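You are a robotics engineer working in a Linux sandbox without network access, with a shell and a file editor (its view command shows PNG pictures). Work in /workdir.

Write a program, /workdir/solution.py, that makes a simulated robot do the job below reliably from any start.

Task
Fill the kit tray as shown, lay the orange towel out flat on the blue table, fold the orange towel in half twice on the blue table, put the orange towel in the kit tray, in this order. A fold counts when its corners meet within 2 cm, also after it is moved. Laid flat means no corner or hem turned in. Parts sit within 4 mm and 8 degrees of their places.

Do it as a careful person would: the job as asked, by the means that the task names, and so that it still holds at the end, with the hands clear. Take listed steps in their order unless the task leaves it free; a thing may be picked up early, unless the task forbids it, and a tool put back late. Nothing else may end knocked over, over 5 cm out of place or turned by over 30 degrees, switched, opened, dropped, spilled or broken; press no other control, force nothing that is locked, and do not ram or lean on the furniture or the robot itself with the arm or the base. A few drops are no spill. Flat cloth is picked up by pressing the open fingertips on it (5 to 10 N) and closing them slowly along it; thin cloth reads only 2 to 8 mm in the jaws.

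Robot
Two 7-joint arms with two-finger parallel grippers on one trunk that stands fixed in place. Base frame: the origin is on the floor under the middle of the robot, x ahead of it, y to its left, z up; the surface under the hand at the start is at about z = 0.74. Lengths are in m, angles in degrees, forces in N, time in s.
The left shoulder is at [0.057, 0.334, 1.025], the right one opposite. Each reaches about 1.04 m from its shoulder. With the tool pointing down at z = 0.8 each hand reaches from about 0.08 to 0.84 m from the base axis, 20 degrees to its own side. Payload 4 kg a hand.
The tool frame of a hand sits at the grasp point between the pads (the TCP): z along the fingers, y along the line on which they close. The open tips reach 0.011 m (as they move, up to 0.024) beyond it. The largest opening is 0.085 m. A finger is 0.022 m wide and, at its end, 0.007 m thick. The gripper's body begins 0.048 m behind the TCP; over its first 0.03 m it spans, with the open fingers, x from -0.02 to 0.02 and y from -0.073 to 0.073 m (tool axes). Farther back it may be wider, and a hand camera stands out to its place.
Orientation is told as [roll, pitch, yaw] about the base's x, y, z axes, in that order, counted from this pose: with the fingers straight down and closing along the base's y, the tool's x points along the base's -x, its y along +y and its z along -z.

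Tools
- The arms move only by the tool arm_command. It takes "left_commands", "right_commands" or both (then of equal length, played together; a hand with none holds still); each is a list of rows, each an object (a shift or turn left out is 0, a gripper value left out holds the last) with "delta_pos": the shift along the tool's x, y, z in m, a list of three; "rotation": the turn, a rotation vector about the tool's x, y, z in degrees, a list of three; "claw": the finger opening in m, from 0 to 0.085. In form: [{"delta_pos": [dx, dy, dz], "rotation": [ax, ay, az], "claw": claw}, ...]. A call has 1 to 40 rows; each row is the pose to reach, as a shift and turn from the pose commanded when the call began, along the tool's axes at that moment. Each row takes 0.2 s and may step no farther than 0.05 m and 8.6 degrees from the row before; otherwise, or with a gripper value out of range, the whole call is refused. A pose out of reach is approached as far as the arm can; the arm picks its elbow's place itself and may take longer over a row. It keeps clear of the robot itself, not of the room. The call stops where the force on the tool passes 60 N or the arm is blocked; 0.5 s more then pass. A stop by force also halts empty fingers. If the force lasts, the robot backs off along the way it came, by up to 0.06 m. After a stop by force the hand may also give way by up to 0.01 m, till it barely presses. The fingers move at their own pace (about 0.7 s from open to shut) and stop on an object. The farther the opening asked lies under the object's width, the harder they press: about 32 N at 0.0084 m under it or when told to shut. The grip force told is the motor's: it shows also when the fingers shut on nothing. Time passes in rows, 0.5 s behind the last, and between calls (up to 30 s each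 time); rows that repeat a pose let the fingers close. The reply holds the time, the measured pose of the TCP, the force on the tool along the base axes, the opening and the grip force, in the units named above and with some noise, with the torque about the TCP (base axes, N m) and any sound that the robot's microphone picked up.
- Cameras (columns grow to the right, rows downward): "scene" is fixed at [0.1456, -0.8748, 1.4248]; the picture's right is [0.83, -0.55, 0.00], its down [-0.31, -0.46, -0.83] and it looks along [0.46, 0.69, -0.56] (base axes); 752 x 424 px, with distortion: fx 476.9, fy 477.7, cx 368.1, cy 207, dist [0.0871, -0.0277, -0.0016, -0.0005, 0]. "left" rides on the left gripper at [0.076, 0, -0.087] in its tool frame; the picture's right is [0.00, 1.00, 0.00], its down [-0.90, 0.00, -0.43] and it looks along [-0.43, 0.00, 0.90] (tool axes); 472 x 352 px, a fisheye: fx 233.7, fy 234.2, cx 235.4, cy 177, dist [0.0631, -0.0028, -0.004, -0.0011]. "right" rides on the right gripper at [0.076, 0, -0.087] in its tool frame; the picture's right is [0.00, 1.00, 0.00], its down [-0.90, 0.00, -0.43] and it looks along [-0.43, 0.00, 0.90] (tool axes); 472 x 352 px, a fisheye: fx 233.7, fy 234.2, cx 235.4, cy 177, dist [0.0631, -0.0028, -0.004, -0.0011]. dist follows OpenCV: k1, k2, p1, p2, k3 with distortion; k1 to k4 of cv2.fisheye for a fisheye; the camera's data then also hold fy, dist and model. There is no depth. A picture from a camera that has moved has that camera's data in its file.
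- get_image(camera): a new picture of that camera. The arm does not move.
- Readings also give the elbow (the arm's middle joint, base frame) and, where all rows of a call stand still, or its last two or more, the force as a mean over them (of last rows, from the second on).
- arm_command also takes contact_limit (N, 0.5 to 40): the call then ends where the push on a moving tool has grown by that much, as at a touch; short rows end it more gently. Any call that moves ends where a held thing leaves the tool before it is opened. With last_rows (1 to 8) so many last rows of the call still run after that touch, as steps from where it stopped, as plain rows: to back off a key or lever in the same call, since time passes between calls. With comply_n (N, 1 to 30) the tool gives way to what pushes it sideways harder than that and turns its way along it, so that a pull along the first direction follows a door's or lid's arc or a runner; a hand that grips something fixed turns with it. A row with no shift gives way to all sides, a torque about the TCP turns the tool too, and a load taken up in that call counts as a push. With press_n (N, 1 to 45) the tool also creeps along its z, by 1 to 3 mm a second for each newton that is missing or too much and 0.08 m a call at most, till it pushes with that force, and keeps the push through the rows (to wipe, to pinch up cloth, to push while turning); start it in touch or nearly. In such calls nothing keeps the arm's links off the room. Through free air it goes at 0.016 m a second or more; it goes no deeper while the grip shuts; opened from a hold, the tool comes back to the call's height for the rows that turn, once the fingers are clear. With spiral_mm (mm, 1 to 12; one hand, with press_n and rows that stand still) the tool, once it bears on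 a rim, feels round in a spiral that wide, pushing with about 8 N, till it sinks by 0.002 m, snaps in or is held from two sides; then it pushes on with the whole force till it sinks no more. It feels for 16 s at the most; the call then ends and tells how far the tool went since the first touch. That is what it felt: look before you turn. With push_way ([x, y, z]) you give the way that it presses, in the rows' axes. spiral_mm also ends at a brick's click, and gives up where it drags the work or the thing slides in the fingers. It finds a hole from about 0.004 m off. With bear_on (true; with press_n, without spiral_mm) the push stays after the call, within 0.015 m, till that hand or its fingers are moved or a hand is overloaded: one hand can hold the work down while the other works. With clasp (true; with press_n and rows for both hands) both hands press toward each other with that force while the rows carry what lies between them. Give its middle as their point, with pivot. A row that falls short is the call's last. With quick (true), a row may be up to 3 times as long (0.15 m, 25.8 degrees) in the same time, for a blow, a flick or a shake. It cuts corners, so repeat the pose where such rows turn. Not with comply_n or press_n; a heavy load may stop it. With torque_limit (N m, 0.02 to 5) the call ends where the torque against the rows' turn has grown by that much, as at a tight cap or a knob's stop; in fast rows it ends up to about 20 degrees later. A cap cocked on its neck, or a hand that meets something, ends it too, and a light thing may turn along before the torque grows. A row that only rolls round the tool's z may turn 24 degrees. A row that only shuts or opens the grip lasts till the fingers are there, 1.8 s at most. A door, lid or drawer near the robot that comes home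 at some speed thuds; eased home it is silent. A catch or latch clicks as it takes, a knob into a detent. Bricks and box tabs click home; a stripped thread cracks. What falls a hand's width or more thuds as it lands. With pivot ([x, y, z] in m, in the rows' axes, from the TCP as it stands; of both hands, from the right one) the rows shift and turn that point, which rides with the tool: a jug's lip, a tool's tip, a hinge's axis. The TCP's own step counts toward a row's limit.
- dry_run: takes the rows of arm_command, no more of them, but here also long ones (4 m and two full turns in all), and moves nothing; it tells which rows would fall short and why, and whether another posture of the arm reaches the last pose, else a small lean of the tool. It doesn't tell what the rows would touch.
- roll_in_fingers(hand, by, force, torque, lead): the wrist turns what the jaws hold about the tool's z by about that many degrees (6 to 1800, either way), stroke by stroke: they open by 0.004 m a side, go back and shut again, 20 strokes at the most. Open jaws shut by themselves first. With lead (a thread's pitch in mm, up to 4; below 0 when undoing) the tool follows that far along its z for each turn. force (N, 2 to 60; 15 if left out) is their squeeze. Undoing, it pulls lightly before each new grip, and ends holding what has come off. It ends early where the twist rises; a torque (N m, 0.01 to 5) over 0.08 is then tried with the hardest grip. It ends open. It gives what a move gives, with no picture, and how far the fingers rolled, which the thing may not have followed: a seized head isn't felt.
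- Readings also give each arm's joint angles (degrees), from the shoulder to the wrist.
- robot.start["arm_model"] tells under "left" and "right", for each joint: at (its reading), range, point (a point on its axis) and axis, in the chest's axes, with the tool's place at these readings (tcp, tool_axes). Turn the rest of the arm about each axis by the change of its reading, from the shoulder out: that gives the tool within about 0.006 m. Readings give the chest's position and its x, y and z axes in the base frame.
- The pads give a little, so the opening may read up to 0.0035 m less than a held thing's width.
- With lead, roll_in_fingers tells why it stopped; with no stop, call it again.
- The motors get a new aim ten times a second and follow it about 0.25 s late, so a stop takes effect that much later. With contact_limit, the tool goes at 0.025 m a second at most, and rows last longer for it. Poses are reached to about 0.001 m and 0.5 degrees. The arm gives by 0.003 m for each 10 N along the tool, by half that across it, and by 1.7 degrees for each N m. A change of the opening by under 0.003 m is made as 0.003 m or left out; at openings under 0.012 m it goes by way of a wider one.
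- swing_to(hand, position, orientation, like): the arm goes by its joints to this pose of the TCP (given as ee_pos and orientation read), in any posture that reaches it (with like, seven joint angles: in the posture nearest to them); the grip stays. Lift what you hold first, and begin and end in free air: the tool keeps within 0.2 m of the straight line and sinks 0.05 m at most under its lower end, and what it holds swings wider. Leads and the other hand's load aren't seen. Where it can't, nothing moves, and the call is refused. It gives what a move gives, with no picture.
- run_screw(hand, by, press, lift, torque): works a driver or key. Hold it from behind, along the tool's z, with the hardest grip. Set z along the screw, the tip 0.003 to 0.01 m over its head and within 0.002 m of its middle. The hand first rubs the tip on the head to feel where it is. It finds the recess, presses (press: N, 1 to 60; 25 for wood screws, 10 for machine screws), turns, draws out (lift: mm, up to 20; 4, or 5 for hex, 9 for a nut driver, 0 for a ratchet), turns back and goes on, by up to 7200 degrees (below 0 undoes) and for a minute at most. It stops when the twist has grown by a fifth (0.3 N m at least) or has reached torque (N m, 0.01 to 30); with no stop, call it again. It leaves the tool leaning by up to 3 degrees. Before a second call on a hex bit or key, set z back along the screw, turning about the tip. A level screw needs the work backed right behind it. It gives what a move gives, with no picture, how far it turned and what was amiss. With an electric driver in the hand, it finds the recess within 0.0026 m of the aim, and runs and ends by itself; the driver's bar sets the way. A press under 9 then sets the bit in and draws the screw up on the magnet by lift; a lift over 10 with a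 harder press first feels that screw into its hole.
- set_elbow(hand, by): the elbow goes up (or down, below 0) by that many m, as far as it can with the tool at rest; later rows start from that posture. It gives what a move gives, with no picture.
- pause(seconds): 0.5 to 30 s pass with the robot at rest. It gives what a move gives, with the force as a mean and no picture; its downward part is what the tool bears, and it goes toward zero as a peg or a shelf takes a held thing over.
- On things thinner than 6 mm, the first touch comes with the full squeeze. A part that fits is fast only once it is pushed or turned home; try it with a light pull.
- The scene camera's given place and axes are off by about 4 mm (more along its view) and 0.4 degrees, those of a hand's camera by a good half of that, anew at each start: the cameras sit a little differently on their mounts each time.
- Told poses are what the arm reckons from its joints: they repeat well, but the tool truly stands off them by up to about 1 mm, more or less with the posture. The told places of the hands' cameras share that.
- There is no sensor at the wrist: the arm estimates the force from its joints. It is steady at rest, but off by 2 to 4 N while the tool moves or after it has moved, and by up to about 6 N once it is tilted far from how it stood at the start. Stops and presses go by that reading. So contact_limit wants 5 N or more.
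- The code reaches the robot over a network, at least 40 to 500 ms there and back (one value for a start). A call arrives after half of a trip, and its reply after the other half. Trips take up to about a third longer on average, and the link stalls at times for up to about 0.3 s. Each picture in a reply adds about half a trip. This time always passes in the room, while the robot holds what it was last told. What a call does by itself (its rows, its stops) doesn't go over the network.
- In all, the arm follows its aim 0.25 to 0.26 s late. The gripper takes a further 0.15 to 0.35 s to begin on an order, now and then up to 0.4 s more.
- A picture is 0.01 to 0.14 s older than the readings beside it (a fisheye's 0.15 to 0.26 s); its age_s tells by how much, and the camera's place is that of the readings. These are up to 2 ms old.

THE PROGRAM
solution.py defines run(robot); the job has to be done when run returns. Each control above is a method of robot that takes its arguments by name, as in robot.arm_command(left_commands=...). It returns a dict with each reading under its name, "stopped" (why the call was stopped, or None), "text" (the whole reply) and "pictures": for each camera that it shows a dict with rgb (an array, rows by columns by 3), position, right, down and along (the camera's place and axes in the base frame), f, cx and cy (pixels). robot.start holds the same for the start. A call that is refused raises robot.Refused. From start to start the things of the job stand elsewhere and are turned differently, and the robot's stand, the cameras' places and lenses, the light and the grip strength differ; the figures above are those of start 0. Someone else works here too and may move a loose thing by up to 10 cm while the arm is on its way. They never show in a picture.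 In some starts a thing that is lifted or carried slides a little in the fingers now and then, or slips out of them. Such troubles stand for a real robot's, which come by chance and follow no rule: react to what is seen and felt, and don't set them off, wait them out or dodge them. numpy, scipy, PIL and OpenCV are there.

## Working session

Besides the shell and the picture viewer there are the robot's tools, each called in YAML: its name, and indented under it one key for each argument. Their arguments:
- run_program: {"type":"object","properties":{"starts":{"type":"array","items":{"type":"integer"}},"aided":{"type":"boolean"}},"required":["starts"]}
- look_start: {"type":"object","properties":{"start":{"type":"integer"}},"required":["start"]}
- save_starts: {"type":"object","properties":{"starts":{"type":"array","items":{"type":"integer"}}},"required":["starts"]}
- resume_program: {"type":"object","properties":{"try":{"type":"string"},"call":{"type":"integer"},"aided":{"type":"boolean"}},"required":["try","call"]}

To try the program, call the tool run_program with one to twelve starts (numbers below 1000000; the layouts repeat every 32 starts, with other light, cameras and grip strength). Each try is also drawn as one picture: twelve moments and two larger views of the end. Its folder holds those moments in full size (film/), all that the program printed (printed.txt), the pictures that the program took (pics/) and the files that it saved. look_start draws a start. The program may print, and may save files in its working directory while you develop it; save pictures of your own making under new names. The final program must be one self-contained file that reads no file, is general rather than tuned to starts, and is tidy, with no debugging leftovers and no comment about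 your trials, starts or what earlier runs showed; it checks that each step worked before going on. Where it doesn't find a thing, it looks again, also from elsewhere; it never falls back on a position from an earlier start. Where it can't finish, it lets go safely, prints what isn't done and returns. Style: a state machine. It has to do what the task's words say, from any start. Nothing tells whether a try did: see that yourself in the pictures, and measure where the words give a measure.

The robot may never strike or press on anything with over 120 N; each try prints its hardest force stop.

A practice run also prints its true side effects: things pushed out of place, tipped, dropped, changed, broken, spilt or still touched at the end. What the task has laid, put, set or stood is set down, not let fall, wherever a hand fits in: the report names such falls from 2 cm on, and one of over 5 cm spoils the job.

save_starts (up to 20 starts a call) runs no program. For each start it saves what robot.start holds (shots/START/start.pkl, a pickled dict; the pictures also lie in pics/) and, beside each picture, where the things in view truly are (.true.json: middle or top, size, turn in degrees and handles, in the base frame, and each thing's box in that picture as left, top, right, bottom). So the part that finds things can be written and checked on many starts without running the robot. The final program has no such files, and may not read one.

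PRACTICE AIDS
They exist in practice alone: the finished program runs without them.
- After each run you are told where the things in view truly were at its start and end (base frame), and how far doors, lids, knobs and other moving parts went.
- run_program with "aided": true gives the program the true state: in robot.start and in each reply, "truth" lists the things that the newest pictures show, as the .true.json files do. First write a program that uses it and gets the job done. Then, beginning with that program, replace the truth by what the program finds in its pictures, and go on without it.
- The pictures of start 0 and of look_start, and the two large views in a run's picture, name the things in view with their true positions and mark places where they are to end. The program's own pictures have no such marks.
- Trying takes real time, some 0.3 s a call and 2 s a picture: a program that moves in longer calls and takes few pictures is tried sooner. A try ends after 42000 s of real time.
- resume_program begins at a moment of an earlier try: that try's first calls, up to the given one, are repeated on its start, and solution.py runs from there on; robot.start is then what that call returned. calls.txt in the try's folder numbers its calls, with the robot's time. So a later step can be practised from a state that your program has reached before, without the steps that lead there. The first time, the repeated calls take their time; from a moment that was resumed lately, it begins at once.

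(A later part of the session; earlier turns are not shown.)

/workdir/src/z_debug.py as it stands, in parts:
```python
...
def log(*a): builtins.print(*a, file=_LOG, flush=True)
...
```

```bash
cd /workdir; cat > dev/tw2.sh <<'E'
for d in runs/$1; do echo "== $d $(sed '/STATE inspect_towel/,$d' $d/log.txt | grep SETBACK | cut -c9-70 | tr '\n' '|')"; sed -n '/STATE inspect_towel/,$p' $d/log.txt | grep -E "^(TOWEL|GRIP|SETB|STATE (trail|undo)|JUDGE${2})" | sed -E -e 's/TOWEL1 area (....).*/a\1/; s/GRIP /g/; s/STATE (....).*/\1/; s/ area .... size//; s/0\.0([0-9]{2})[0-9]?/\1/g; s/  */ /g; s/a move ended early \(//; s/; the commanded.*//; s/, / /g; s/ (z \[|top ).*//; s/TOWEL/T/' | cut -c1-110 | awk '/^T2/{printf "\n"} {printf "%s|", $0}'; echo; done
E
sh dev/tw2.sh "036_*"
```

```text
== runs/036_start11 a move ended early (stopped in row 3 (left hand): the force on|
a0.35|g[04]|trai|a0.75|g[03]|trai|a0.55|SETBACK out of reach)|a0.55|SETBACK out of reach)|a0.55|SETBACK out of reach)|a0.55|SETBACK out of reach)|a0.55|SETBACK out of reach)|a0.55|SETBACK out of reach)|a0.55|SETBACK out of reach)|a0.55|SETBACK out of reach)|a0.55|SETBACK out of reach)|a0.55|SETBACK out of reach)|
== runs/036_start14 
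a0.35|g[07 04]|g[07]|a0.97|g[06 04]|g[06]|a0.95|g[04 04]|a0.98|g[04 04]|
T2 364 206 L (-60 18) R (-26 39)|g[08]|T4 187 218 (-66 -28) (-8 22) (18 -16) MAX 85|g[11]|T5 190 213 (-68 -16) (-14 17) (5 -9) MAX 73|undo|g[07]|g[07]|trai|a0.35|g[03 05]|a0.85|g[03 03]|a0.96|g[04 04]|a0.99|g[04 04]|
T2 362 176 L (2 -15) R (-5 -4)|g[09]|T4 181 181 (2 -8) (-1 -8) (4 -3) MAX 8|g[16]|T5 176 184 (-4 -10) (-8 -8) (-19 -14) MAX 24|undo|g[05]|SETBACK stopped in row 3 (right hand): the held thing left the tool|a0.31|g[08]|g[07]|trai|a0.30|g[07 07]|g[07 13]|a0.76|g[04 04]|a0.98|g[04 04]|
T2 359 187 L (-28 -4) R (-7 15)|g[12]|T4 183 192 (-29 -21) (-9 -8) (-2 -22) MAX 36|g[18]|T5 188 197 (-36 -21) (-10 -11) (-6 -22) MAX 42|
== runs/036_start15 the applicator block has moved|
a0.34|g[04 02]|a0.98|g[04 03]|
T2 361 176 L (3 -20) R (-8 -3)|g[08]|T4 181 175 (4 -9) (-2 -6) (6 -3) MAX 10|g[13]|T5 180 179 (3 -13) (-5 -12) (-4 -18) MAX 18|undo|g[06]|trai|a0.49|g[04 03]|a0.52|g[06 04]|g[07]|a0.59|g[06 04]|a0.59|g[05 04]|a0.60|g[04 04]|a0.60|g[04 04]|a0.70|g[03 03]|a0.97|g[03 03]|a0.97|g[04 03]|
T2 361 174 L (2 -14) R (-4 -5)|g[08]|T4 181 174 (1 -13) (-1 -12) (3 -7) MAX 13|g[15]|T5 182 178 (-3 -18) (-11 -25) (-12 -19) MAX 27|undo|g[03]|trai|a0.45|g[02 03]|
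== runs/036_start16 
a0.34|g[04 03]|a0.96|g[02 04]|a0.95|g[02 02]|a0.97|g[03 04]|
T2 360 178 L (10 -15) R (1 -3)|g[07]|T4 185 183 (8 -8) (17 2) (15 8) MAX 17|g[10]|T5 183 183 (7 -9) (19 14) (7 -1) MAX 26|undo|g[03]|trai|a0.48|g[02 04]|a0.96|g[03 05]|
T2 365 174 L (1 -15) R (0 -7)|g[07]|T4 182 175 (1 -9) (-1 -12) (-2 -4) MAX 12|g[14]|T5 182 181 (1 -15) (0 -16) (-1 -14) MAX 16|undo|g[04]|trai|a0.40|g[0.0 04]|SETBACK the towel has slipped out|trai|a0.52|g[04 02]|a0.97|g[04 02]|
T2 364 175 L (2 -19) R (-7 -8)|g[08]|T4 185 176 (1 -10) (-2 -10) (5 -2) MAX 11|g[10]|T5 185 184 (-7 -16) (-17 -14) (-29 -5) MAX 29|
== runs/036_start17 
a0.34|g[04 03]|SETBACK the towel has slipped out|trai|a0.44|g[04 05]|a0.55|g[03 04]|a0.91|g[03 03]|a0.99|g[04 04]|
T2 359 178 L (-2 -23) R (-8 3)|g[08]|T4 175 186 (2 2) (-4 -9) (3 -12) MAX 14|g[15]|T5 185 189 (-0 2) (-6 -8) (-4 -7) MAX 11|undo|g[06]|g[06]|trai|a0.49|g[03 04]|a0.95|g[04 04]|a0.96|g[05 04]|
T2 359 180 L (15 -20) R (-0 -3)|g[08]|T4 177 179 (19 -5) (26 -5) (26 -1) MAX 26|g[14]|T5 178 181 (15 3) (21 5) (13 -0) MAX 21|undo|g[04]|trai|a0.45|g[02]|trai|a0.65|g[08 04]|g[02]|SETBACK stopped in row 4 (left hand): the held thing left the tool|trai|a0.55|g[05 04]|SETBACK out of reach)|trai|SETBACK out of reach)|trai|a0.50|g[04 06]|g[07]|
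== runs/036_start26 the wax pot has moved|
a0.33|g[04 03]|a0.96|g[02 04]|a0.96|g[03 03]|a0.92|g[02 04]|a0.91|g[02 03]|a0.97|g[03 02]|
T2 360 174 L (5 -14) R (-8 -6)|g[07]|T4 181 178 (5 -6) (0 -10) (8 -4) MAX 10|g[13]|T5 179 181 (6 -2) (3 -4) (1 -7) MAX 8|undo|g[05]|trai|a0.61|g[06 04]|g[04]|a0.96|g[02 03]|a0.88|g[04 05]|a0.73|g[03 03]|a0.88|g[02 04]|a0.98|g[03 05]|
T2 365 173 L (3 -18) R (-6 -6)|g[07]|T4 178 180 (2 -3) (-8 -4) (-2 2) MAX 10|g[14]|T5 175 183 (0 -6) (-12 -9) (-18 -15) MAX 23|undo|g[05]|trai|
== runs/036_start8 the rain repellent bottle does not go into its pocket|a move ended early (out of reach)|a move ended early (out of reach)|a move ended early (out of reach)|a move ended early (out of reach)|a move ended early (out of reach)|a move ended early (out of reach)|a move ended early (out of reach)|a move ended early (out of reach)|a move ended early (out of reach)|a move ended early (out of reach)|a move ended early (out of reach)|

== runs/036_start9 the applicator block has moved|
a0.35|g[04 02]|a0.98|g[04 02]|
T2 362 177 L (1 -17) R (-3 -3)|g[07]|T4 184 177 (2 -12) (1 -9) (5 -6) MAX 12|g[12]|T5 183 181 (2 -14) (-8 -13) (-13 -9) MAX 16|undo|g[05]|trai|a0.47|g[04 04]|a0.60|g[06 02]|g[03]|a0.62|g[04 03]|a0.99|g[04 02]|
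T2 362 179 L (6 -14) R (-0 -6)|g[08]|T4 186 177 (5 -9) (4 -9) (4 -3) MAX 10|g[13]|T5 185 181 (1 -13) (-5 -15) (-5 -10) MAX 16|undo|g[04]|trai|a0.50|g[04 02]|SETBACK stopped in row 18 (right hand): the held thing left the tool|trai|a0.44|g[04 04]|a0.64|g[02 02]|a0.91|g[02 03]|a0.93|g[03 04]|a0.94|g[02 04]|
```

```bash
cd /workdir && wc -l src/*.py && cat build.sh
```

```text
  231 src/a_motion.py
  116 src/b_view.py
  349 src/c_things.py
  279 src/d_plan.py
  191 src/e_towel.py
  513 src/f_job.py
   67 src/z_debug.py
    8 src/z_trial.py
 1754 total
cat src/[a-z]_*.py > solution.py; python3 -m py_compile solution.py
```

```bash
cd /workdir && cat src/f_job.py | sed -n 1,420p
```

```text
# ---------------------------------------------------------------- looking and travelling

TRAVEL_Z = 0.91
# Ways to look at a spot, in order of preference: the hand's tilt and the slant of the line of sight.
FROM_ABOVE = ((12, 0), (22, 10), (32, 20), (42, 30), (55, 42))
OBLIQUELY = ((-5, -27), (35, 30), (45, 38), (10, -12), (55, 45))


class Robot(Arms):
    """The arms with their cameras."""

    def __init__(self, robot):
        super().__init__(robot)
        self.mount_error = {}

    def view(self, hand):
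        picture = self.robot.get_image(camera=hand)["pictures"][hand]
        view = View(picture, self.pose(hand), np.clip(self.width(hand), 0, OPEN))
        return view.remounted(self.mount_error.get(hand, np.zeros(6)))

    @staticmethod
    def viewpoint(hand, target, height, turn=0.0, ways=FROM_ABOVE):
        """A pose for looking at the target, turned as nearly as can be by that much from the arm's line."""
        for easing, (tilt, slant) in itertools.product((1, 0.7, 0.4, 0), ways):
            head = azimuth(target - SHOULDER[hand]) + easing * turn
            camera = target + height * (UP - np.tan(np.radians(slant)) * unit(head))
            pose = Pose.of_camera(camera, head, tilt)
            if in_reach(hand, pose):
                return pose
        raise Setback(f"the {hand} hand cannot look there")

    @staticmethod
    def rest_pose(hand):
        bearing = 55 * SIDE[hand]
        return Pose(at_height(SHOULDER[hand] + 0.54 * unit(bearing), 1.04), bearing, 15)

    def travel(self, goals, claw=None):
        """Takes hands to their poses over the tops of the things on the table."""
        self.move({hand: [self.pose(hand).raised_to(TRAVEL_Z), goal.raised_to(TRAVEL_Z), goal]
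                   for hand, goal in goals.items()}, claw=claw)

    def rest(self, *hands):
        """Parks hands out to their own sides, in the plain posture."""
        away = {hand: self.rest_pose(hand) for hand in hands
                if flat_distance(self.pose(hand).p, self.rest_pose(hand).p) > 0.02}
        if away:
            self.travel(away)
        for hand in hands:
            if self.is_twisted(hand):
                self.unwind(hand, self.rest_pose(hand))

    def make_way_for(self, hand):
        self.rest(*(other for other in HANDS if other != hand))

    def look(self, poses):
        """Pictures from the given pose of each hand."""
        self.travel(poses, claw=OPEN)
        self.stay(poses, [None])
        return [self.view(hand) for hand in poses]

    def look_round(self, hand, target, height, turns, ways=FROM_ABOVE):
        self.make_way_for(hand)
        return [self.look({hand: self.viewpoint(hand, target, height, turn, ways)})[0] for turn in turns]

    def lower_until_touch(self, hand, depth, step=0.003):
        self.follow({hand: [self.pose(hand).shifted(-depth * UP)]}, step=step, contact_limit=7)

    def pinch(self, pinches, press=7):
        """Presses the open fingertips on the cloth and closes them slowly along it."""
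        hands = [pinch.hand for pinch in pinches]
        opening = pinches[0].opening
        self.travel({pinch.hand: pinch.pose.shifted(0.025 * UP) for pinch in pinches}, claw=opening)
        self.follow({pinch.hand: [pinch.pose.shifted(0.003 * UP)] for pinch in pinches}, step=0.005, contact_limit=12)
        self.stay(hands, [None] * 4, press_n=press)
        self.work_one_finger({pinch.hand: pinch.inward for pinch in pinches}, opening, 0.0, press_n=press)
        log("GRIP", [self.width(hand) for hand in hands])

    def hands_with_cloth(self):
        return [hand for hand in HANDS if 0.0012 < self.width(hand) < 0.03]

    def carry_cloth(self, paths, step=0.03):
        self.move(paths, step=step)
        if not set(paths) <= set(self.hands_with_cloth()):
            raise Setback("the towel has slipped out")

    def release_cloth(self, outward, sweep, sink=0.0):
        """Opens each hand toward its azimuth, and strokes the cloth out that way with the other finger."""
        self.work_one_finger({hand: way + 180 for hand, way in outward.items()}, 0.004, 0.05)
        ends = {hand: reaching(hand, self.pose(hand).tips() + sweep * unit(way) - sink * UP, self.pose(hand).head)
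                for hand, way in outward.items()}
        self.move({hand: [end, end.shifted(0.04 * UP)] for hand, end in ends.items()}, step=0.01)


def nearer_hand(point):
    return min(HANDS, key=lambda hand: flat_distance(point, SHOULDER[hand]))


# ---------------------------------------------------------------- the job

HANGING_HEIGHT = 0.365
# Depth on the table and height of the fingertips: the low hem is dragged first, so that it trails.
LAYING_PATH = (0.42, 0.315), (0.32, 0.285), (0.19, 0.17), (0.09, 0.05), (0.05, 0.01)
# Place along the table and height of the fingertips.
TRAILING_PATH = (0.1, 0.45), (0.25, 0.48), (0.25, 0.42), (0.13, 0.37), (-0.17, 0.07), (-0.25, 0.012)
# Distance short of the far hem, height of the fingertips and the left hand's turn.
FIRST_FOLD = (0.18, 0.06, -135), (0.2, 0.18, -100), (0.14, 0.15, -80), (0.08, 0.1, -65), (0.04, 0.05, -52), (0.026, 0.018, -45)
# Distance short of the right edge and height of the fingertips.
SECOND_FOLD = (0.28, 0.045), (0.23, 0.1), (0.17, 0.118), (0.11, 0.1), (0.065, 0.06), (0.046, 0.028)
# Place across the tray, height of the fingertips and the hand's roll.
STOWING_PATH = *[(0.08, 0.18, 0)] * 4, (0.075, 0.12, 0), (-0.025, 0.022, 10)


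class Job:
    """A state machine: each state is a method that returns the next state."""

    def __init__(self, robot):
        self.robot = Robot(robot)
        self.refusal = robot.Refused
        self.table = self.tray = self.towel = self.transfer = self.held = None
        self.loose = {}  # the parts outside their pockets, as last seen
        self.filled = []
        self.setbacks = 0

    def run(self):
        state = self.get_bearings
        while state:
            log("STATE", state.__name__)
            try:
                state = state()
            except (Setback, self.refusal) as trouble:
                log("SETBACK", trouble)
                self.setbacks += 1
                state = self.recover if self.setbacks < 12 else None

    @property
    def variation(self):
        """A small shift that makes each new look a different one."""
        return -0.06 * np.sin(2.0 * self.setbacks)

    def recover(self):
        """Sets down what is held, clears the hands and starts the stage afresh."""
        robot = self.robot
        grasp, self.held = self.held, None
        if grasp and robot.width(grasp.hand) > grasp.span - 0.008:
            here = robot.pose(grasp.hand)
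            terrain = self.terrain(without=grasp.part.kind)
            spots = nearest(terrain.free_spots(0.05), here.p, 30)
            if (transfer := plan_set_down(grasp, here.tilt, spots, terrain)):
                path = carry_path(grasp, here, transfer.place, terrain, clearance=0.025)
                robot.follow({grasp.hand: path + [transfer.place.shifted(0.025 * UP)]})
            robot.lower_until_touch(grasp.hand, 0.16, step=0.005)
        if grasp:
            robot.stay([grasp.hand], [grasp.span + POCKET_PLAY, None])
        if not self.wanted and (holders := robot.hands_with_cloth()):
            return self.trail_towel
        for hand in HANDS:
            robot.follow({hand: [robot.pose(hand).raised_to(TRAVEL_Z + 0.02)]})
        robot.rest(*HANDS)
        if not self.robot.mount_error:
            return self.get_bearings
        return self.survey if self.wanted else self.inspect_towel

    def get_bearings(self):
        """Finds the table and the tray, and calibrates the camera that will work there."""
        robot = self.robot
        poses = {hand: Pose(np.array([0.55 + self.variation, 0.32 * SIDE[hand], 1.1]), 0, 20) for hand in HANDS}
        for hand in HANDS:
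            robot.unwind(hand, poses[hand])
        views = robot.look(poses)
        self.table = find_table(views)
        self.tray = find_tray(self.table, views)
        if not self.tray:
            raise Setback("the tray is not in sight")
        hand = nearer_hand(self.tray.origin)
        views = robot.look_round(hand, at_height(self.tray.origin, Tray.INSERT_Z), 0.23, (-80, 0, 80))
        robot.mount_error[hand] = calibrate(self.tray, views)
        self.see_tray([view.remounted(robot.mount_error[hand]) for view in views])
        return self.survey

    # ------------------------------------------------------------ filling the tray

    @property
    def wanted(self):
        """The next part on the card."""
        return next((kind for kind in KIT if kind not in self.filled), None)

    def terrain(self, without=None):
        parts = [seated(kind, self.tray) for kind in self.filled]
        parts += [part for kind, part in self.loose.items() if kind is not without]
        return Terrain(self.table, self.tray, parts, [self.towel.outline] if self.wanted else [])

    def see_tray(self, views):
        """Follows the tray, which is light and shifts. Returns whether it was seen."""
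        tray, share = max((fit_tray(self.tray, view) for view in views), key=lambda fit: fit[1])
        tray = tray if share > 0.45 else find_tray(self.table, views)
        self.tray = tray or self.tray
        check_tray(self, share)
        return tray is not None

    def survey(self):
        """Looks over the whole table."""
        robot, table = self.robot, self.table
        shift = self.variation
        targets = {"left": table.point(0.22 + shift, table.left_end - 0.18 + shift),
                   "right": self.tray.point(-0.1 + shift, 0.0)}
        views = robot.look({hand: robot.viewpoint(hand, targets[hand], 0.44) for hand in HANDS})
        farther_in = targets["left"] - 0.27 * unit(table.ahead + 90)
        views += robot.look({"left": robot.viewpoint("left", farther_in, 0.44, turn=20)})
        self.see_tray(views)
        self.towel = Towel(table, views)
        for kind in KIT:
            if kind not in self.filled and (part := find_part(kind, views, table, self.tray)):
                self.loose[kind] = part
                check_part(self, part, "survey")
            elif kind is self.wanted:
                raise Setback(f"the {kind.name} is not in sight")
        return self.choose_move

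    def choose_move(self):
        """Looks closely at the next part, and ticks it off or plans its next move."""
        kind, rough = self.wanted, self.loose[self.wanted].middle
        views = self.robot.look_round(nearer_hand(rough), at_height(rough, 0.77), 0.25, (-45, 45), OBLIQUELY)
        part = find_part(kind, views, self.table, self.tray)
        if not part:
            raise Setback(f"the {kind.name} is not where it was")
        self.loose[kind] = part
        check_part(self, part, "close" + " SEATED" * part.is_seated)
        if part.is_seated:
            self.filled.append(self.loose.pop(kind).kind)
            return self.survey if self.wanted else self.inspect_towel
        self.transfer = plan_transfer(part, self.tray, self.terrain(without=kind))
        if not self.transfer:
            return self.nudge_part
        log("PLAN", self.transfer.grasp.hand, self.transfer.grasp.pose, self.transfer.place, self.transfer.cost, self.transfer.into_pocket)
        return self.pick_part

    def nudge_part(self):
        robot, kind = self.robot, self.wanted
        nudge = plan_nudge(self.loose[kind], self.terrain(without=kind))
        if not nudge:
            raise Setback(f"no hand gets at the {kind.name}")
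        hand, start = nudge.grasp.hand, nudge.grasp.pose
        robot.make_way_for(hand)
        robot.travel({hand: start.shifted(0.012 * UP)}, claw=NUDGE_OPENING)
        robot.lower_until_touch(hand, 0.03)
        stroke = [robot.pose(hand).shifted(nudge.place.p - start.p)] * 3
        robot.follow({hand: stroke}, step=0.002, press_n=6, push_way=(-UP @ start.axes).tolist())
        return self.choose_move

    def pick_part(self):
        robot, grasp = self.robot, self.transfer.grasp
        hand, kind = grasp.hand, self.wanted
        robot.make_way_for(hand)
        lift = UP * (grasp.part.points[:, 2].max() + 0.04 - grasp.pose.p[2])
        robot.travel({hand: grasp.pose.shifted(lift)}, claw=grasp.span + 0.03)
        robot.stay([hand], [None])
        match = Match(kind, robot.view(hand))
        part = refine(grasp.part, [match], step=0.002)
        check_part(self, part, "again q%.2f" % match.quality(part))
        if match.quality(part) < 0.1 or flat_distance(part.middle, grasp.part.middle) > 0.012:
            raise Setback(f"the {kind.name} has moved")
        turn = Rotation.from_matrix(part.axes @ grasp.part.axes.T)
        pose = Pose(part.middle + turn.apply(grasp.pose.p - grasp.part.middle),
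                    grasp.pose.head + turn.as_rotvec(degrees=True)[2], grasp.pose.tilt)
        robot.move({hand: [pose.shifted(lift - 0.008 * UP)] * 2}, claw=grasp.opening)
        robot.move({hand: [pose]}, step=0.01, contact_limit=12)
        pose = robot.pose(hand)
        centring = pose.axes[:, 1] * ((pose.p - part.middle) @ pose.axes[:, 1])
        self.held = Grasp(hand, pose, part.moved(*centring))
        robot.stay([hand], [grasp.span + 0.004, grasp.span - 0.010, None])
        if not grasp.is_held_at(robot.width(hand)):
            raise Setback(f"the fingers did not close on the {kind.name}")
        return self.carry_part

    def check_hold(self):
        if not self.held.is_held_at(self.robot.width(self.held.hand)):
            raise Setback(f"the {self.wanted.name} has slipped out")

    def carry_part(self):
        robot, grasp, place = self.robot, self.held, self.transfer.place
        path = carry_path(grasp, grasp.pose, place, self.terrain(without=self.wanted))
        log("CARRY", len(path), np.round([p.p[2] - grasp.pose.p[2] for p in path[::3]], 3))
        robot.move({grasp.hand: path}, step=0.025)
        self.check_hold()
        return self.insert_part if self.transfer.into_pocket else self.set_part_down

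    def let_part_go(self):
        """Opens the fingers as far as the neighbours allow, and draws them up."""
        self.check_hold()
        robot, grasp, terrain = self.robot, self.held, self.terrain(without=self.wanted)
        pose = robot.pose(grasp.hand)
        roomy = (play for play in (0.02, 0.012, 0.007)
                 if terrain.overlap(pose.p + hand_points(grasp.span + play) @ pose.axes.T, 0.002) < 0.003)
        robot.stay([grasp.hand], [grasp.span + next(roomy, POCKET_PLAY), None])
        self.loose[self.wanted], self.held = grasp.carried_to(pose), None
        robot.move({grasp.hand: [robot.pose(grasp.hand).raised_to(TRAVEL_Z)]}, step=0.025)

    def set_part_down(self):
        hand = self.held.hand
        self.robot.move({hand: [self.transfer.place.shifted(0.013 * UP)]}, step=0.015)
        self.robot.lower_until_touch(hand, 0.025)
        self.let_part_go()
        return self.choose_move

    def insert_part(self):
        """Lowers the part into its pocket, feeling round for it if it lands on the rim."""
        robot, grasp, kind = self.robot, self.held, self.wanted
        hand, before = grasp.hand, self.tray
        depth = Tray.INSERT_Z - Tray.SEAT_Z
        robot.stay([hand], [None])
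        self.see_tray([robot.view(hand)])
        check_part(self, grasp.carried_to(robot.pose(hand)), "held")
        if flat_distance(before.pocket(kind), self.tray.pocket(kind)) > 0.015:
            raise Setback("the tray has moved")
        planned = self.transfer.place
        place = grasp.setting_on(self.tray.pocket(kind), planned.head + self.tray.ahead - before.ahead, planned.tilt)

        def left_to_go():
            log("DEPTH %.1f" % (1e3 * (robot.pose(hand).p[2] - place.p[2])))
            return robot.pose(hand).p[2] - place.p[2]

        above = place.shifted((depth + 0.015) * UP)
        robot.move({hand: [above.raised_to(robot.pose(hand).p[2]), above]}, step=0.015)
        robot.follow({hand: [above.shifted(-0.003 * UP), place.shifted(-0.006 * UP)]}, step=0.003, contact_limit=7)
        self.check_hold()
        if abs(left_to_go() - depth) < 0.007:
            robot.stay([hand], [None, None], press_n=10, spiral_mm=6, push_way=(-UP @ place.axes).tolist())
        if left_to_go() > depth - 0.007:
            raise Setback(f"the {kind.name} does not go into its pocket")
        self.let_part_go()
        return self.choose_move

    # ------------------------------------------------------------ the towel

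    @property
    def lane(self):
        """Where along the table the towel is laid: before the robot, but clear of the tray and the card."""
        return max(0.0, self.table.coordinates(self.tray.origin)[1] + 0.44)

    def see_towel(self, layers=1, target=None, height=0.45):
        target = self.table.point(0.19, self.lane) if target is None else target
        views = self.robot.look_round(nearer_hand(self.tray.origin), target, height, (10, -45))
        self.towel = Towel(self.table, views, TABLE_Z + layers * LAYER / 2)
        check_towel(self, layers)
        return self.towel

    def inspect_towel(self):
        return self.fold_once if self.see_towel().is_flat else self.pick_towel_up

    def take_one_layer(self, pinches):
        robot = self.robot
        robot.pinch(pinches, press=7 if pinches[0].slope else 5)
        again = [pinch.on_top() for pinch in pinches if robot.width(pinch.hand) > 0.0062 and pinch.on_top().pose]
        if again:
            robot.release_cloth({pinch.hand: pinch.inward + 180 for pinch in again}, 0.0)
            robot.pinch(again, press=5)
        robot.carry_cloth({pinch.hand: [robot.pose(pinch.hand).shifted(0.08 * UP)] for pinch in pinches})

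    def pick_towel_up(self):
        """Takes the towel by the ends of a hem if one shows, else by a single corner."""
        if hem := plan_hem(self.towel, self.terrain()):
            self.take_one_layer(hem)
            return self.spread_towel
        pinch = plan_single_pinch(self.towel, self.terrain())
        self.robot.make_way_for(pinch.hand)
        self.take_one_layer([pinch])
        return self.trail_towel

    def undo_first_fold(self):
        far_right, far_left = self.towel.outermost[2:]
        self.take_one_layer([Pinch.of_corner(*choice).on_top() for choice in zip(HANDS, (far_left, far_right))])
        return self.spread_towel

    def undo_both_folds(self):
        self.take_one_layer([Pinch.of_corner("right", self.towel.outermost[2]).on_top()])
        return self.trail_towel

    def spread_towel(self):
        """Lets the towel hang, draws its hem taut, and lays it down toward the robot."""
        robot, table = self.robot, self.table
        is_near = wrap(robot.pose("left").head - robot.pose("right").head) > 0

        def paths(half_gap, stations):
            return {hand: [reaching(hand, table.point(depth, self.lane + side * half_gap, TABLE_Z + height),
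                                    table.ahead + side * turn) for depth, height, turn in stations]
                    for hand, side in SIDE.items()}

        turn, last_turn = (45, 45) if is_near else (-45, -135)
        robot.carry_cloth(paths(0.13, [(0.3, HANGING_HEIGHT, turn), (0.42, HANGING_HEIGHT, turn)]))
        robot.follow({hand: [robot.pose(hand).shifted(0.021 * side * unit(table.ahead + 90))]
                      for hand, side in SIDE.items()}, step=0.002, contact_limit=5)
        half_gap = flat_distance(*(robot.pose(hand).tips() for hand in HANDS)) / 2
        log("GAP %.3f" % half_gap, robot.width("left"), robot.width("right"))
        robot.carry_cloth(paths(half_gap, [(depth, height, np.interp(depth, (0.09, 0.32), (last_turn, turn)))
                                           for depth, height in LAYING_PATH]))
        robot.release_cloth({hand: table.ahead + 135 * side for hand, side in SIDE.items()}, 0.04)
        return self.inspect_towel

    def trail_towel(self):
        """Lets the towel hang from one hand and draws it out along the table, which brings a hem to light."""
        robot, table = self.robot, self.table
        hand, *others = robot.hands_with_cloth()
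        if others:
            robot.stay(others, [0.05])
        here = robot.pose(hand)
        robot.carry_cloth({hand: [reaching(hand, here.tips() + 0.05 * UP, here.head)]})
        robot.make_way_for(hand)
        side = SIDE[hand]
        robot.carry_cloth({hand: [reaching(hand, table.point(0.2, self.lane + 0.03 + side * along, TABLE_Z + height),
                                           table.ahead) for along, height in TRAILING_PATH]})
        robot.release_cloth({hand: table.ahead - 90 * side}, 0.04)
        return self.inspect_towel

    def glance(self, hand, layers, find, expected):
        """Where a corner or an edge of the towel lies by now, as a hand sees it in mid-fold."""
        self.robot.stay([hand], [None])
        seen = find(Towel(self.table, [self.robot.view(hand)], TABLE_Z + layers * LAYER / 2), expected)
        check_glance(self, hand, layers, seen, expected)
        return seen if flat_distance(seen, expected) < 0.04 else expected
```

```bash
cd /workdir && cat src/f_job.py | sed -n 420,520p; cat src/z_debug.py src/z_trial.py
```

```text
        return seen if flat_distance(seen, expected) < 0.04 else expected

    def fold_once(self):
        """Lifts the near corners, which draws the far hem into easy reach, and lays them on its corners."""
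        robot = self.robot
        near_left, near_right, far_right, far_left = self.towel.outermost
        robot.pinch([Pinch(hand, corner.point, corner.inward, wrap(corner.inward - 90 * SIDE[hand]))
                     for hand, corner in zip(HANDS, (near_left, near_right))])

        def paths(left, right, stations):
            hem = Frame((left + right) / 2, azimuth(left - right) - 90)
            return {hand: [reaching(hand, hem.point(-short, side * self.HALF1 - self.SKEW, TABLE_Z + height),
                                    hem.ahead + side * turn) for short, height, turn in stations]
                    for hand, side in SIDE.items()}

        ends = [corner.point - 0.14 * unit(self.table.ahead) for corner in (far_left, far_right)]
        robot.carry_cloth(paths(*ends, FIRST_FOLD[:-2]))
        ends = [self.glance(hand, 1, Towel.corner_near, end) for hand, end in zip(HANDS, ends)]
        robot.carry_cloth(paths(*ends, FIRST_FOLD[-2:]), step=0.02)
        robot.release_cloth({hand: robot.pose(hand).head + 90 * side for hand, side in SIDE.items()}, 0.05, 0.007)
        return self.check_first_fold

    HALF1, SKEW, AT2, AT4 = 0.145, 0.011, 0.07, 0.06

    def side_edge(self, side, at):
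        """The point of the folded towel's left or right edge where it is taken."""
        corner = self.towel.outermost[3 if side == "left" else 2]
        return self.towel.edge_near(self.towel.stretch(corner.index, 0, at * SIDE[side])[-1])

    def close_up(self, corners):
        robot = self.robot
        views = robot.look({hand: robot.viewpoint(hand, corner.point, 0.17) for hand, corner in corners.items()})
        log("CLOSE", len(views))
        return views

    def check_first_fold(self):
        towel = self.see_towel(2, self.towel.box.mean(0) - 0.04 * unit(self.table.ahead), 0.33)
        self.close_up({"left": towel.outermost[3], "right": towel.outermost[2]})
        return self.fold_again

    def fold_again(self):
        """Takes both layers at the left edge and lays them on the right one."""
        robot, hand = self.robot, "left"
        rightward = azimuth(self.towel.box[2] - self.towel.box[3])
        pinch = Pinch(hand, self.side_edge("left", self.AT2), rightward, rightward + 90, 0.056, 0.008, 9)
        robot.make_way_for(hand)
        robot.pinch([pinch], press=10)

        def path(edge, stations):
            return {hand: [reaching(hand, edge - short * unit(rightward) + height * UP, pinch.head)
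                           for short, height in stations]}

        target = self.side_edge("right", self.AT2)
        robot.carry_cloth(path(target, SECOND_FOLD[:-2]), step=0.02)
        shift = (self.glance(hand, 3, Towel.edge_near, target) - target) @ unit(rightward)
        robot.carry_cloth(path(target + shift * unit(rightward), SECOND_FOLD[-2:]), step=0.02)
        robot.release_cloth({hand: rightward}, 0.045, 0.003)
        return self.check_second_fold

    def check_second_fold(self):
        towel = self.see_towel(4, self.towel.box.mean(0) - 0.11 * unit(self.table.ahead + 90), 0.28)
        self.close_up({"right": towel.outermost[2]})
        return self.stow_towel

    def stow_towel(self):
        """Takes all four layers at the open edge, and lays the towel into the tray, spine first."""
        robot, hand, tray, box = self.robot, "right", self.tray, self.towel.box
        leftward = azimuth(box[0] - box[1])
        pinch = Pinch(hand, self.side_edge("right", self.AT4), leftward, leftward - 90, self.OPEN4, 0.006, 12)
        robot.pinch([pinch], press=8)
        x = (Tray.NEAR_END - Tray.INSERT_HALF_DEPTH) / 2 + (pinch.edge - box.mean(0)) @ unit(leftward - 90)
        path = [reaching(hand, robot.pose(hand).tips() + 0.08 * unit(leftward) + 0.18 * UP, pinch.head)]
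        path += [Pose.of_tips(tray.point(x, y, TABLE_Z + height), tray.ahead, 0, roll)
                 for y, height, roll in STOWING_PATH]
        robot.carry_cloth({hand: path}, step=0.018)
        robot.stay([hand], [None] * 3, press_n=8)
        robot.work_one_finger({hand: tray.ahead + 90}, 0.012, 0.07, press_n=8)
        robot.move({hand: [robot.pose(hand).shifted(0.08 * UP)]}, step=0.02)
        return self.check_stowed

    OPEN4 = 0.076

    def check_stowed(self):
        towel = self.see_towel(5, self.tray.point(-0.16, 0.0), 0.28)
        self.close_up({"right": towel.outermost[2]})
        return self.finish

    def finish(self):
        self.robot.rest(*HANDS)


def run(robot):
    Trial(Spy(robot)).run()


# ---- development only
import builtins, pickle, time as _time
_LOG = open('log.txt', 'w')
def log(*a): builtins.print(*a, file=_LOG, flush=True)
np.set_printoptions(precision=4, suppress=True, linewidth=200)
class Spy:
    def __init__(s, robot):
        s.r = robot; s.start = robot.start; s.Refused = robot.Refused; s.n = 0; s.truth = {}; s.truths = {}; s.note(robot.start)
    def note(s, r):
        for t in r.get('truth') or []:
            s.truth[t['name'] + ('_top' if 'top' in t else '')] = t
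        if r.get('pictures'):
            pass
    def __getattr__(s, name):
        def call(**kw):
            try: r = getattr(s.r, name)(**kw)
            except s.r.Refused as e:
                log('   REFUSED', name, e); raise
            s.n += 1; s.note(r)
            if name == 'get_image': log('   #%d pic %s' % (s.n, kw['camera']))
            elif 'time' in r:
                hs = [h for h in HANDS if h + '_commands' in kw or kw.get('hand') == h]
                ex = [l for l in r['text'].split('\n') if not l.startswith(('left_', 'right_', 'chest', 'time', 'truth', 'left joints', 'right joints'))]
                o = {k: v for k, v in kw.items() if not k.endswith('_commands') and k not in ('hand', 'position', 'orientation', 'like', 'push_way')}
                for h in hs:
                    log('   #%d %.1f' % (s.n, r['time']), h[0], r[h + '_ee_pos'], r[h + '_orientation'], 'F', r[h + '_contact_force'], 'w', r[h + '_width'], r[h + '_grasp_force'], 'q', [round(q) for q in r[h + '_joint angles']], o or '', ex or '')
            return r
        return call
Pose.__repr__ = lambda s: '<%.3f %.3f %.3f h%.0f t%.0f r%.0f>' % (*s.p, s.head, s.tilt, s.roll)
def check_tray(job, share):
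    t = job.robot.robot.truth.get('kit tray_top')
    if t: log('TRAY share %.2f' % share, ((job.tray.origin - t['top'] - .157 * unit(t['yaw'] + 90))[:2] * 1e3).round(1), '%.1f' % (job.tray.ahead - t['yaw'] - 90))
def check_part(job, part, tag):
    t = job.robot.robot.truth.get(part.kind.name)
    if t: log('PART', part.kind.name[:5], tag, ((part.middle - t['centre']) * 1e3).round(1), 'lean %.0f/%.0f' % (part.lean, t['tilt']), '' if part.kind.is_round else 'yaw %.0f' % wrap(azimuth(part.axes[:, 0]) - t['yaw'], 180))
    else: log('PART', part.kind.name[:5], tag, part.middle, 'lean %.0f' % part.lean)
def check_held(job):
    if job.robot.robot.truth:
        job.robot.view(job.held.hand); check_part(job, job.held.carried_to(job.robot.pose(job.held.hand)), 'held')
_SHOTS = {}
_view = Robot.view
def _spy_view(s, hand, *a, **k):
    v = _view(s, hand, *a, **k); p = v.pose
    _SHOTS[s.robot.n] = dict(hand=hand, pose=(p.p, p.head, p.tilt, p.roll), width=v.width, mount=s.mount_error.get(hand, np.zeros(6)), truth=dict(s.robot.truth))
    pickle.dump(_SHOTS, open('views.pkl', 'wb'))
    return v
Robot.view = _spy_view
def check_towel(job, layers):
    t = job.robot.robot.truth.get('orange towel'); tw = job.towel
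    log('TABLE', *job.table.origin[:2], job.table.ahead, job.lane)
    head = 'TOWEL%d area %.2f size %.0f %.0f' % (layers, tw.area / .35**2, *np.multiply(tw.size, 1e3))
    if not t: return log(head)
    c = np.array(t['own_corners']); side = np.linalg.norm(c - np.roll(c, -1, 0), axis=1)
    if layers == 1:
        job.order = [np.linalg.norm(c - p, axis=1).argmin() for p in tw.box]
        return log(head, 'open %.2f top %.0f' % (t['lies_open'], 1e3 * (t['top_z'] - .74)), 'sides', np.int32(side * 1e3))
    c = c[job.order][::-1]; f = azimuth(tw.box[0] - tw.box[1]) - 90
    off = lambda i, j: '(%.0f %.0f)' % tuple(1e3 * np.array(Frame(c[j], f).coordinates(c[i])))
    if layers == 2: log(head, 'L', off(3, 0), 'R', off(2, 1), 'top %.0f' % (1e3 * (t['top_z'] - .74)))
    else: log(head, off(3, 0), off(2, 0), off(1, 0), 'MAX %.0f' % (1e3 * max(flat_distance(a, b) for a in c for b in c)), 'z', np.int32(1e3 * (c[[0, 3, 2, 1], 2] - .74)))
def check_glance(job, hand, layers, seen, expected):
    t = job.robot.robot.truth.get('orange towel'); f = lambda v: '(%.0f %.0f)' % tuple(v[:2] * 1e3)
    extra = ''
    if t and layers == 1: extra = 'true' + f(np.array(t['own_corners'])[job.order][3 - HANDS.index(hand)] - seen)
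    log('GLANCE', hand[0], f(seen - expected), extra)
Job.snap = lambda *a: None
class Trial(Job):
    cycles = looks = 0
    def finish(s):
        s.cycles += 1; s.AT4 = (.06, .08, .045)[s.cycles % 3]; s.OPEN4 = (.076, .076, .066)[s.cycles % 3]
        return s.undo_both_folds if s.cycles < 3 else Job.finish(s)
    def inspect_towel(s):
        s.looks += 1
        return Job.inspect_towel(s) if s.looks < 13 else None
```

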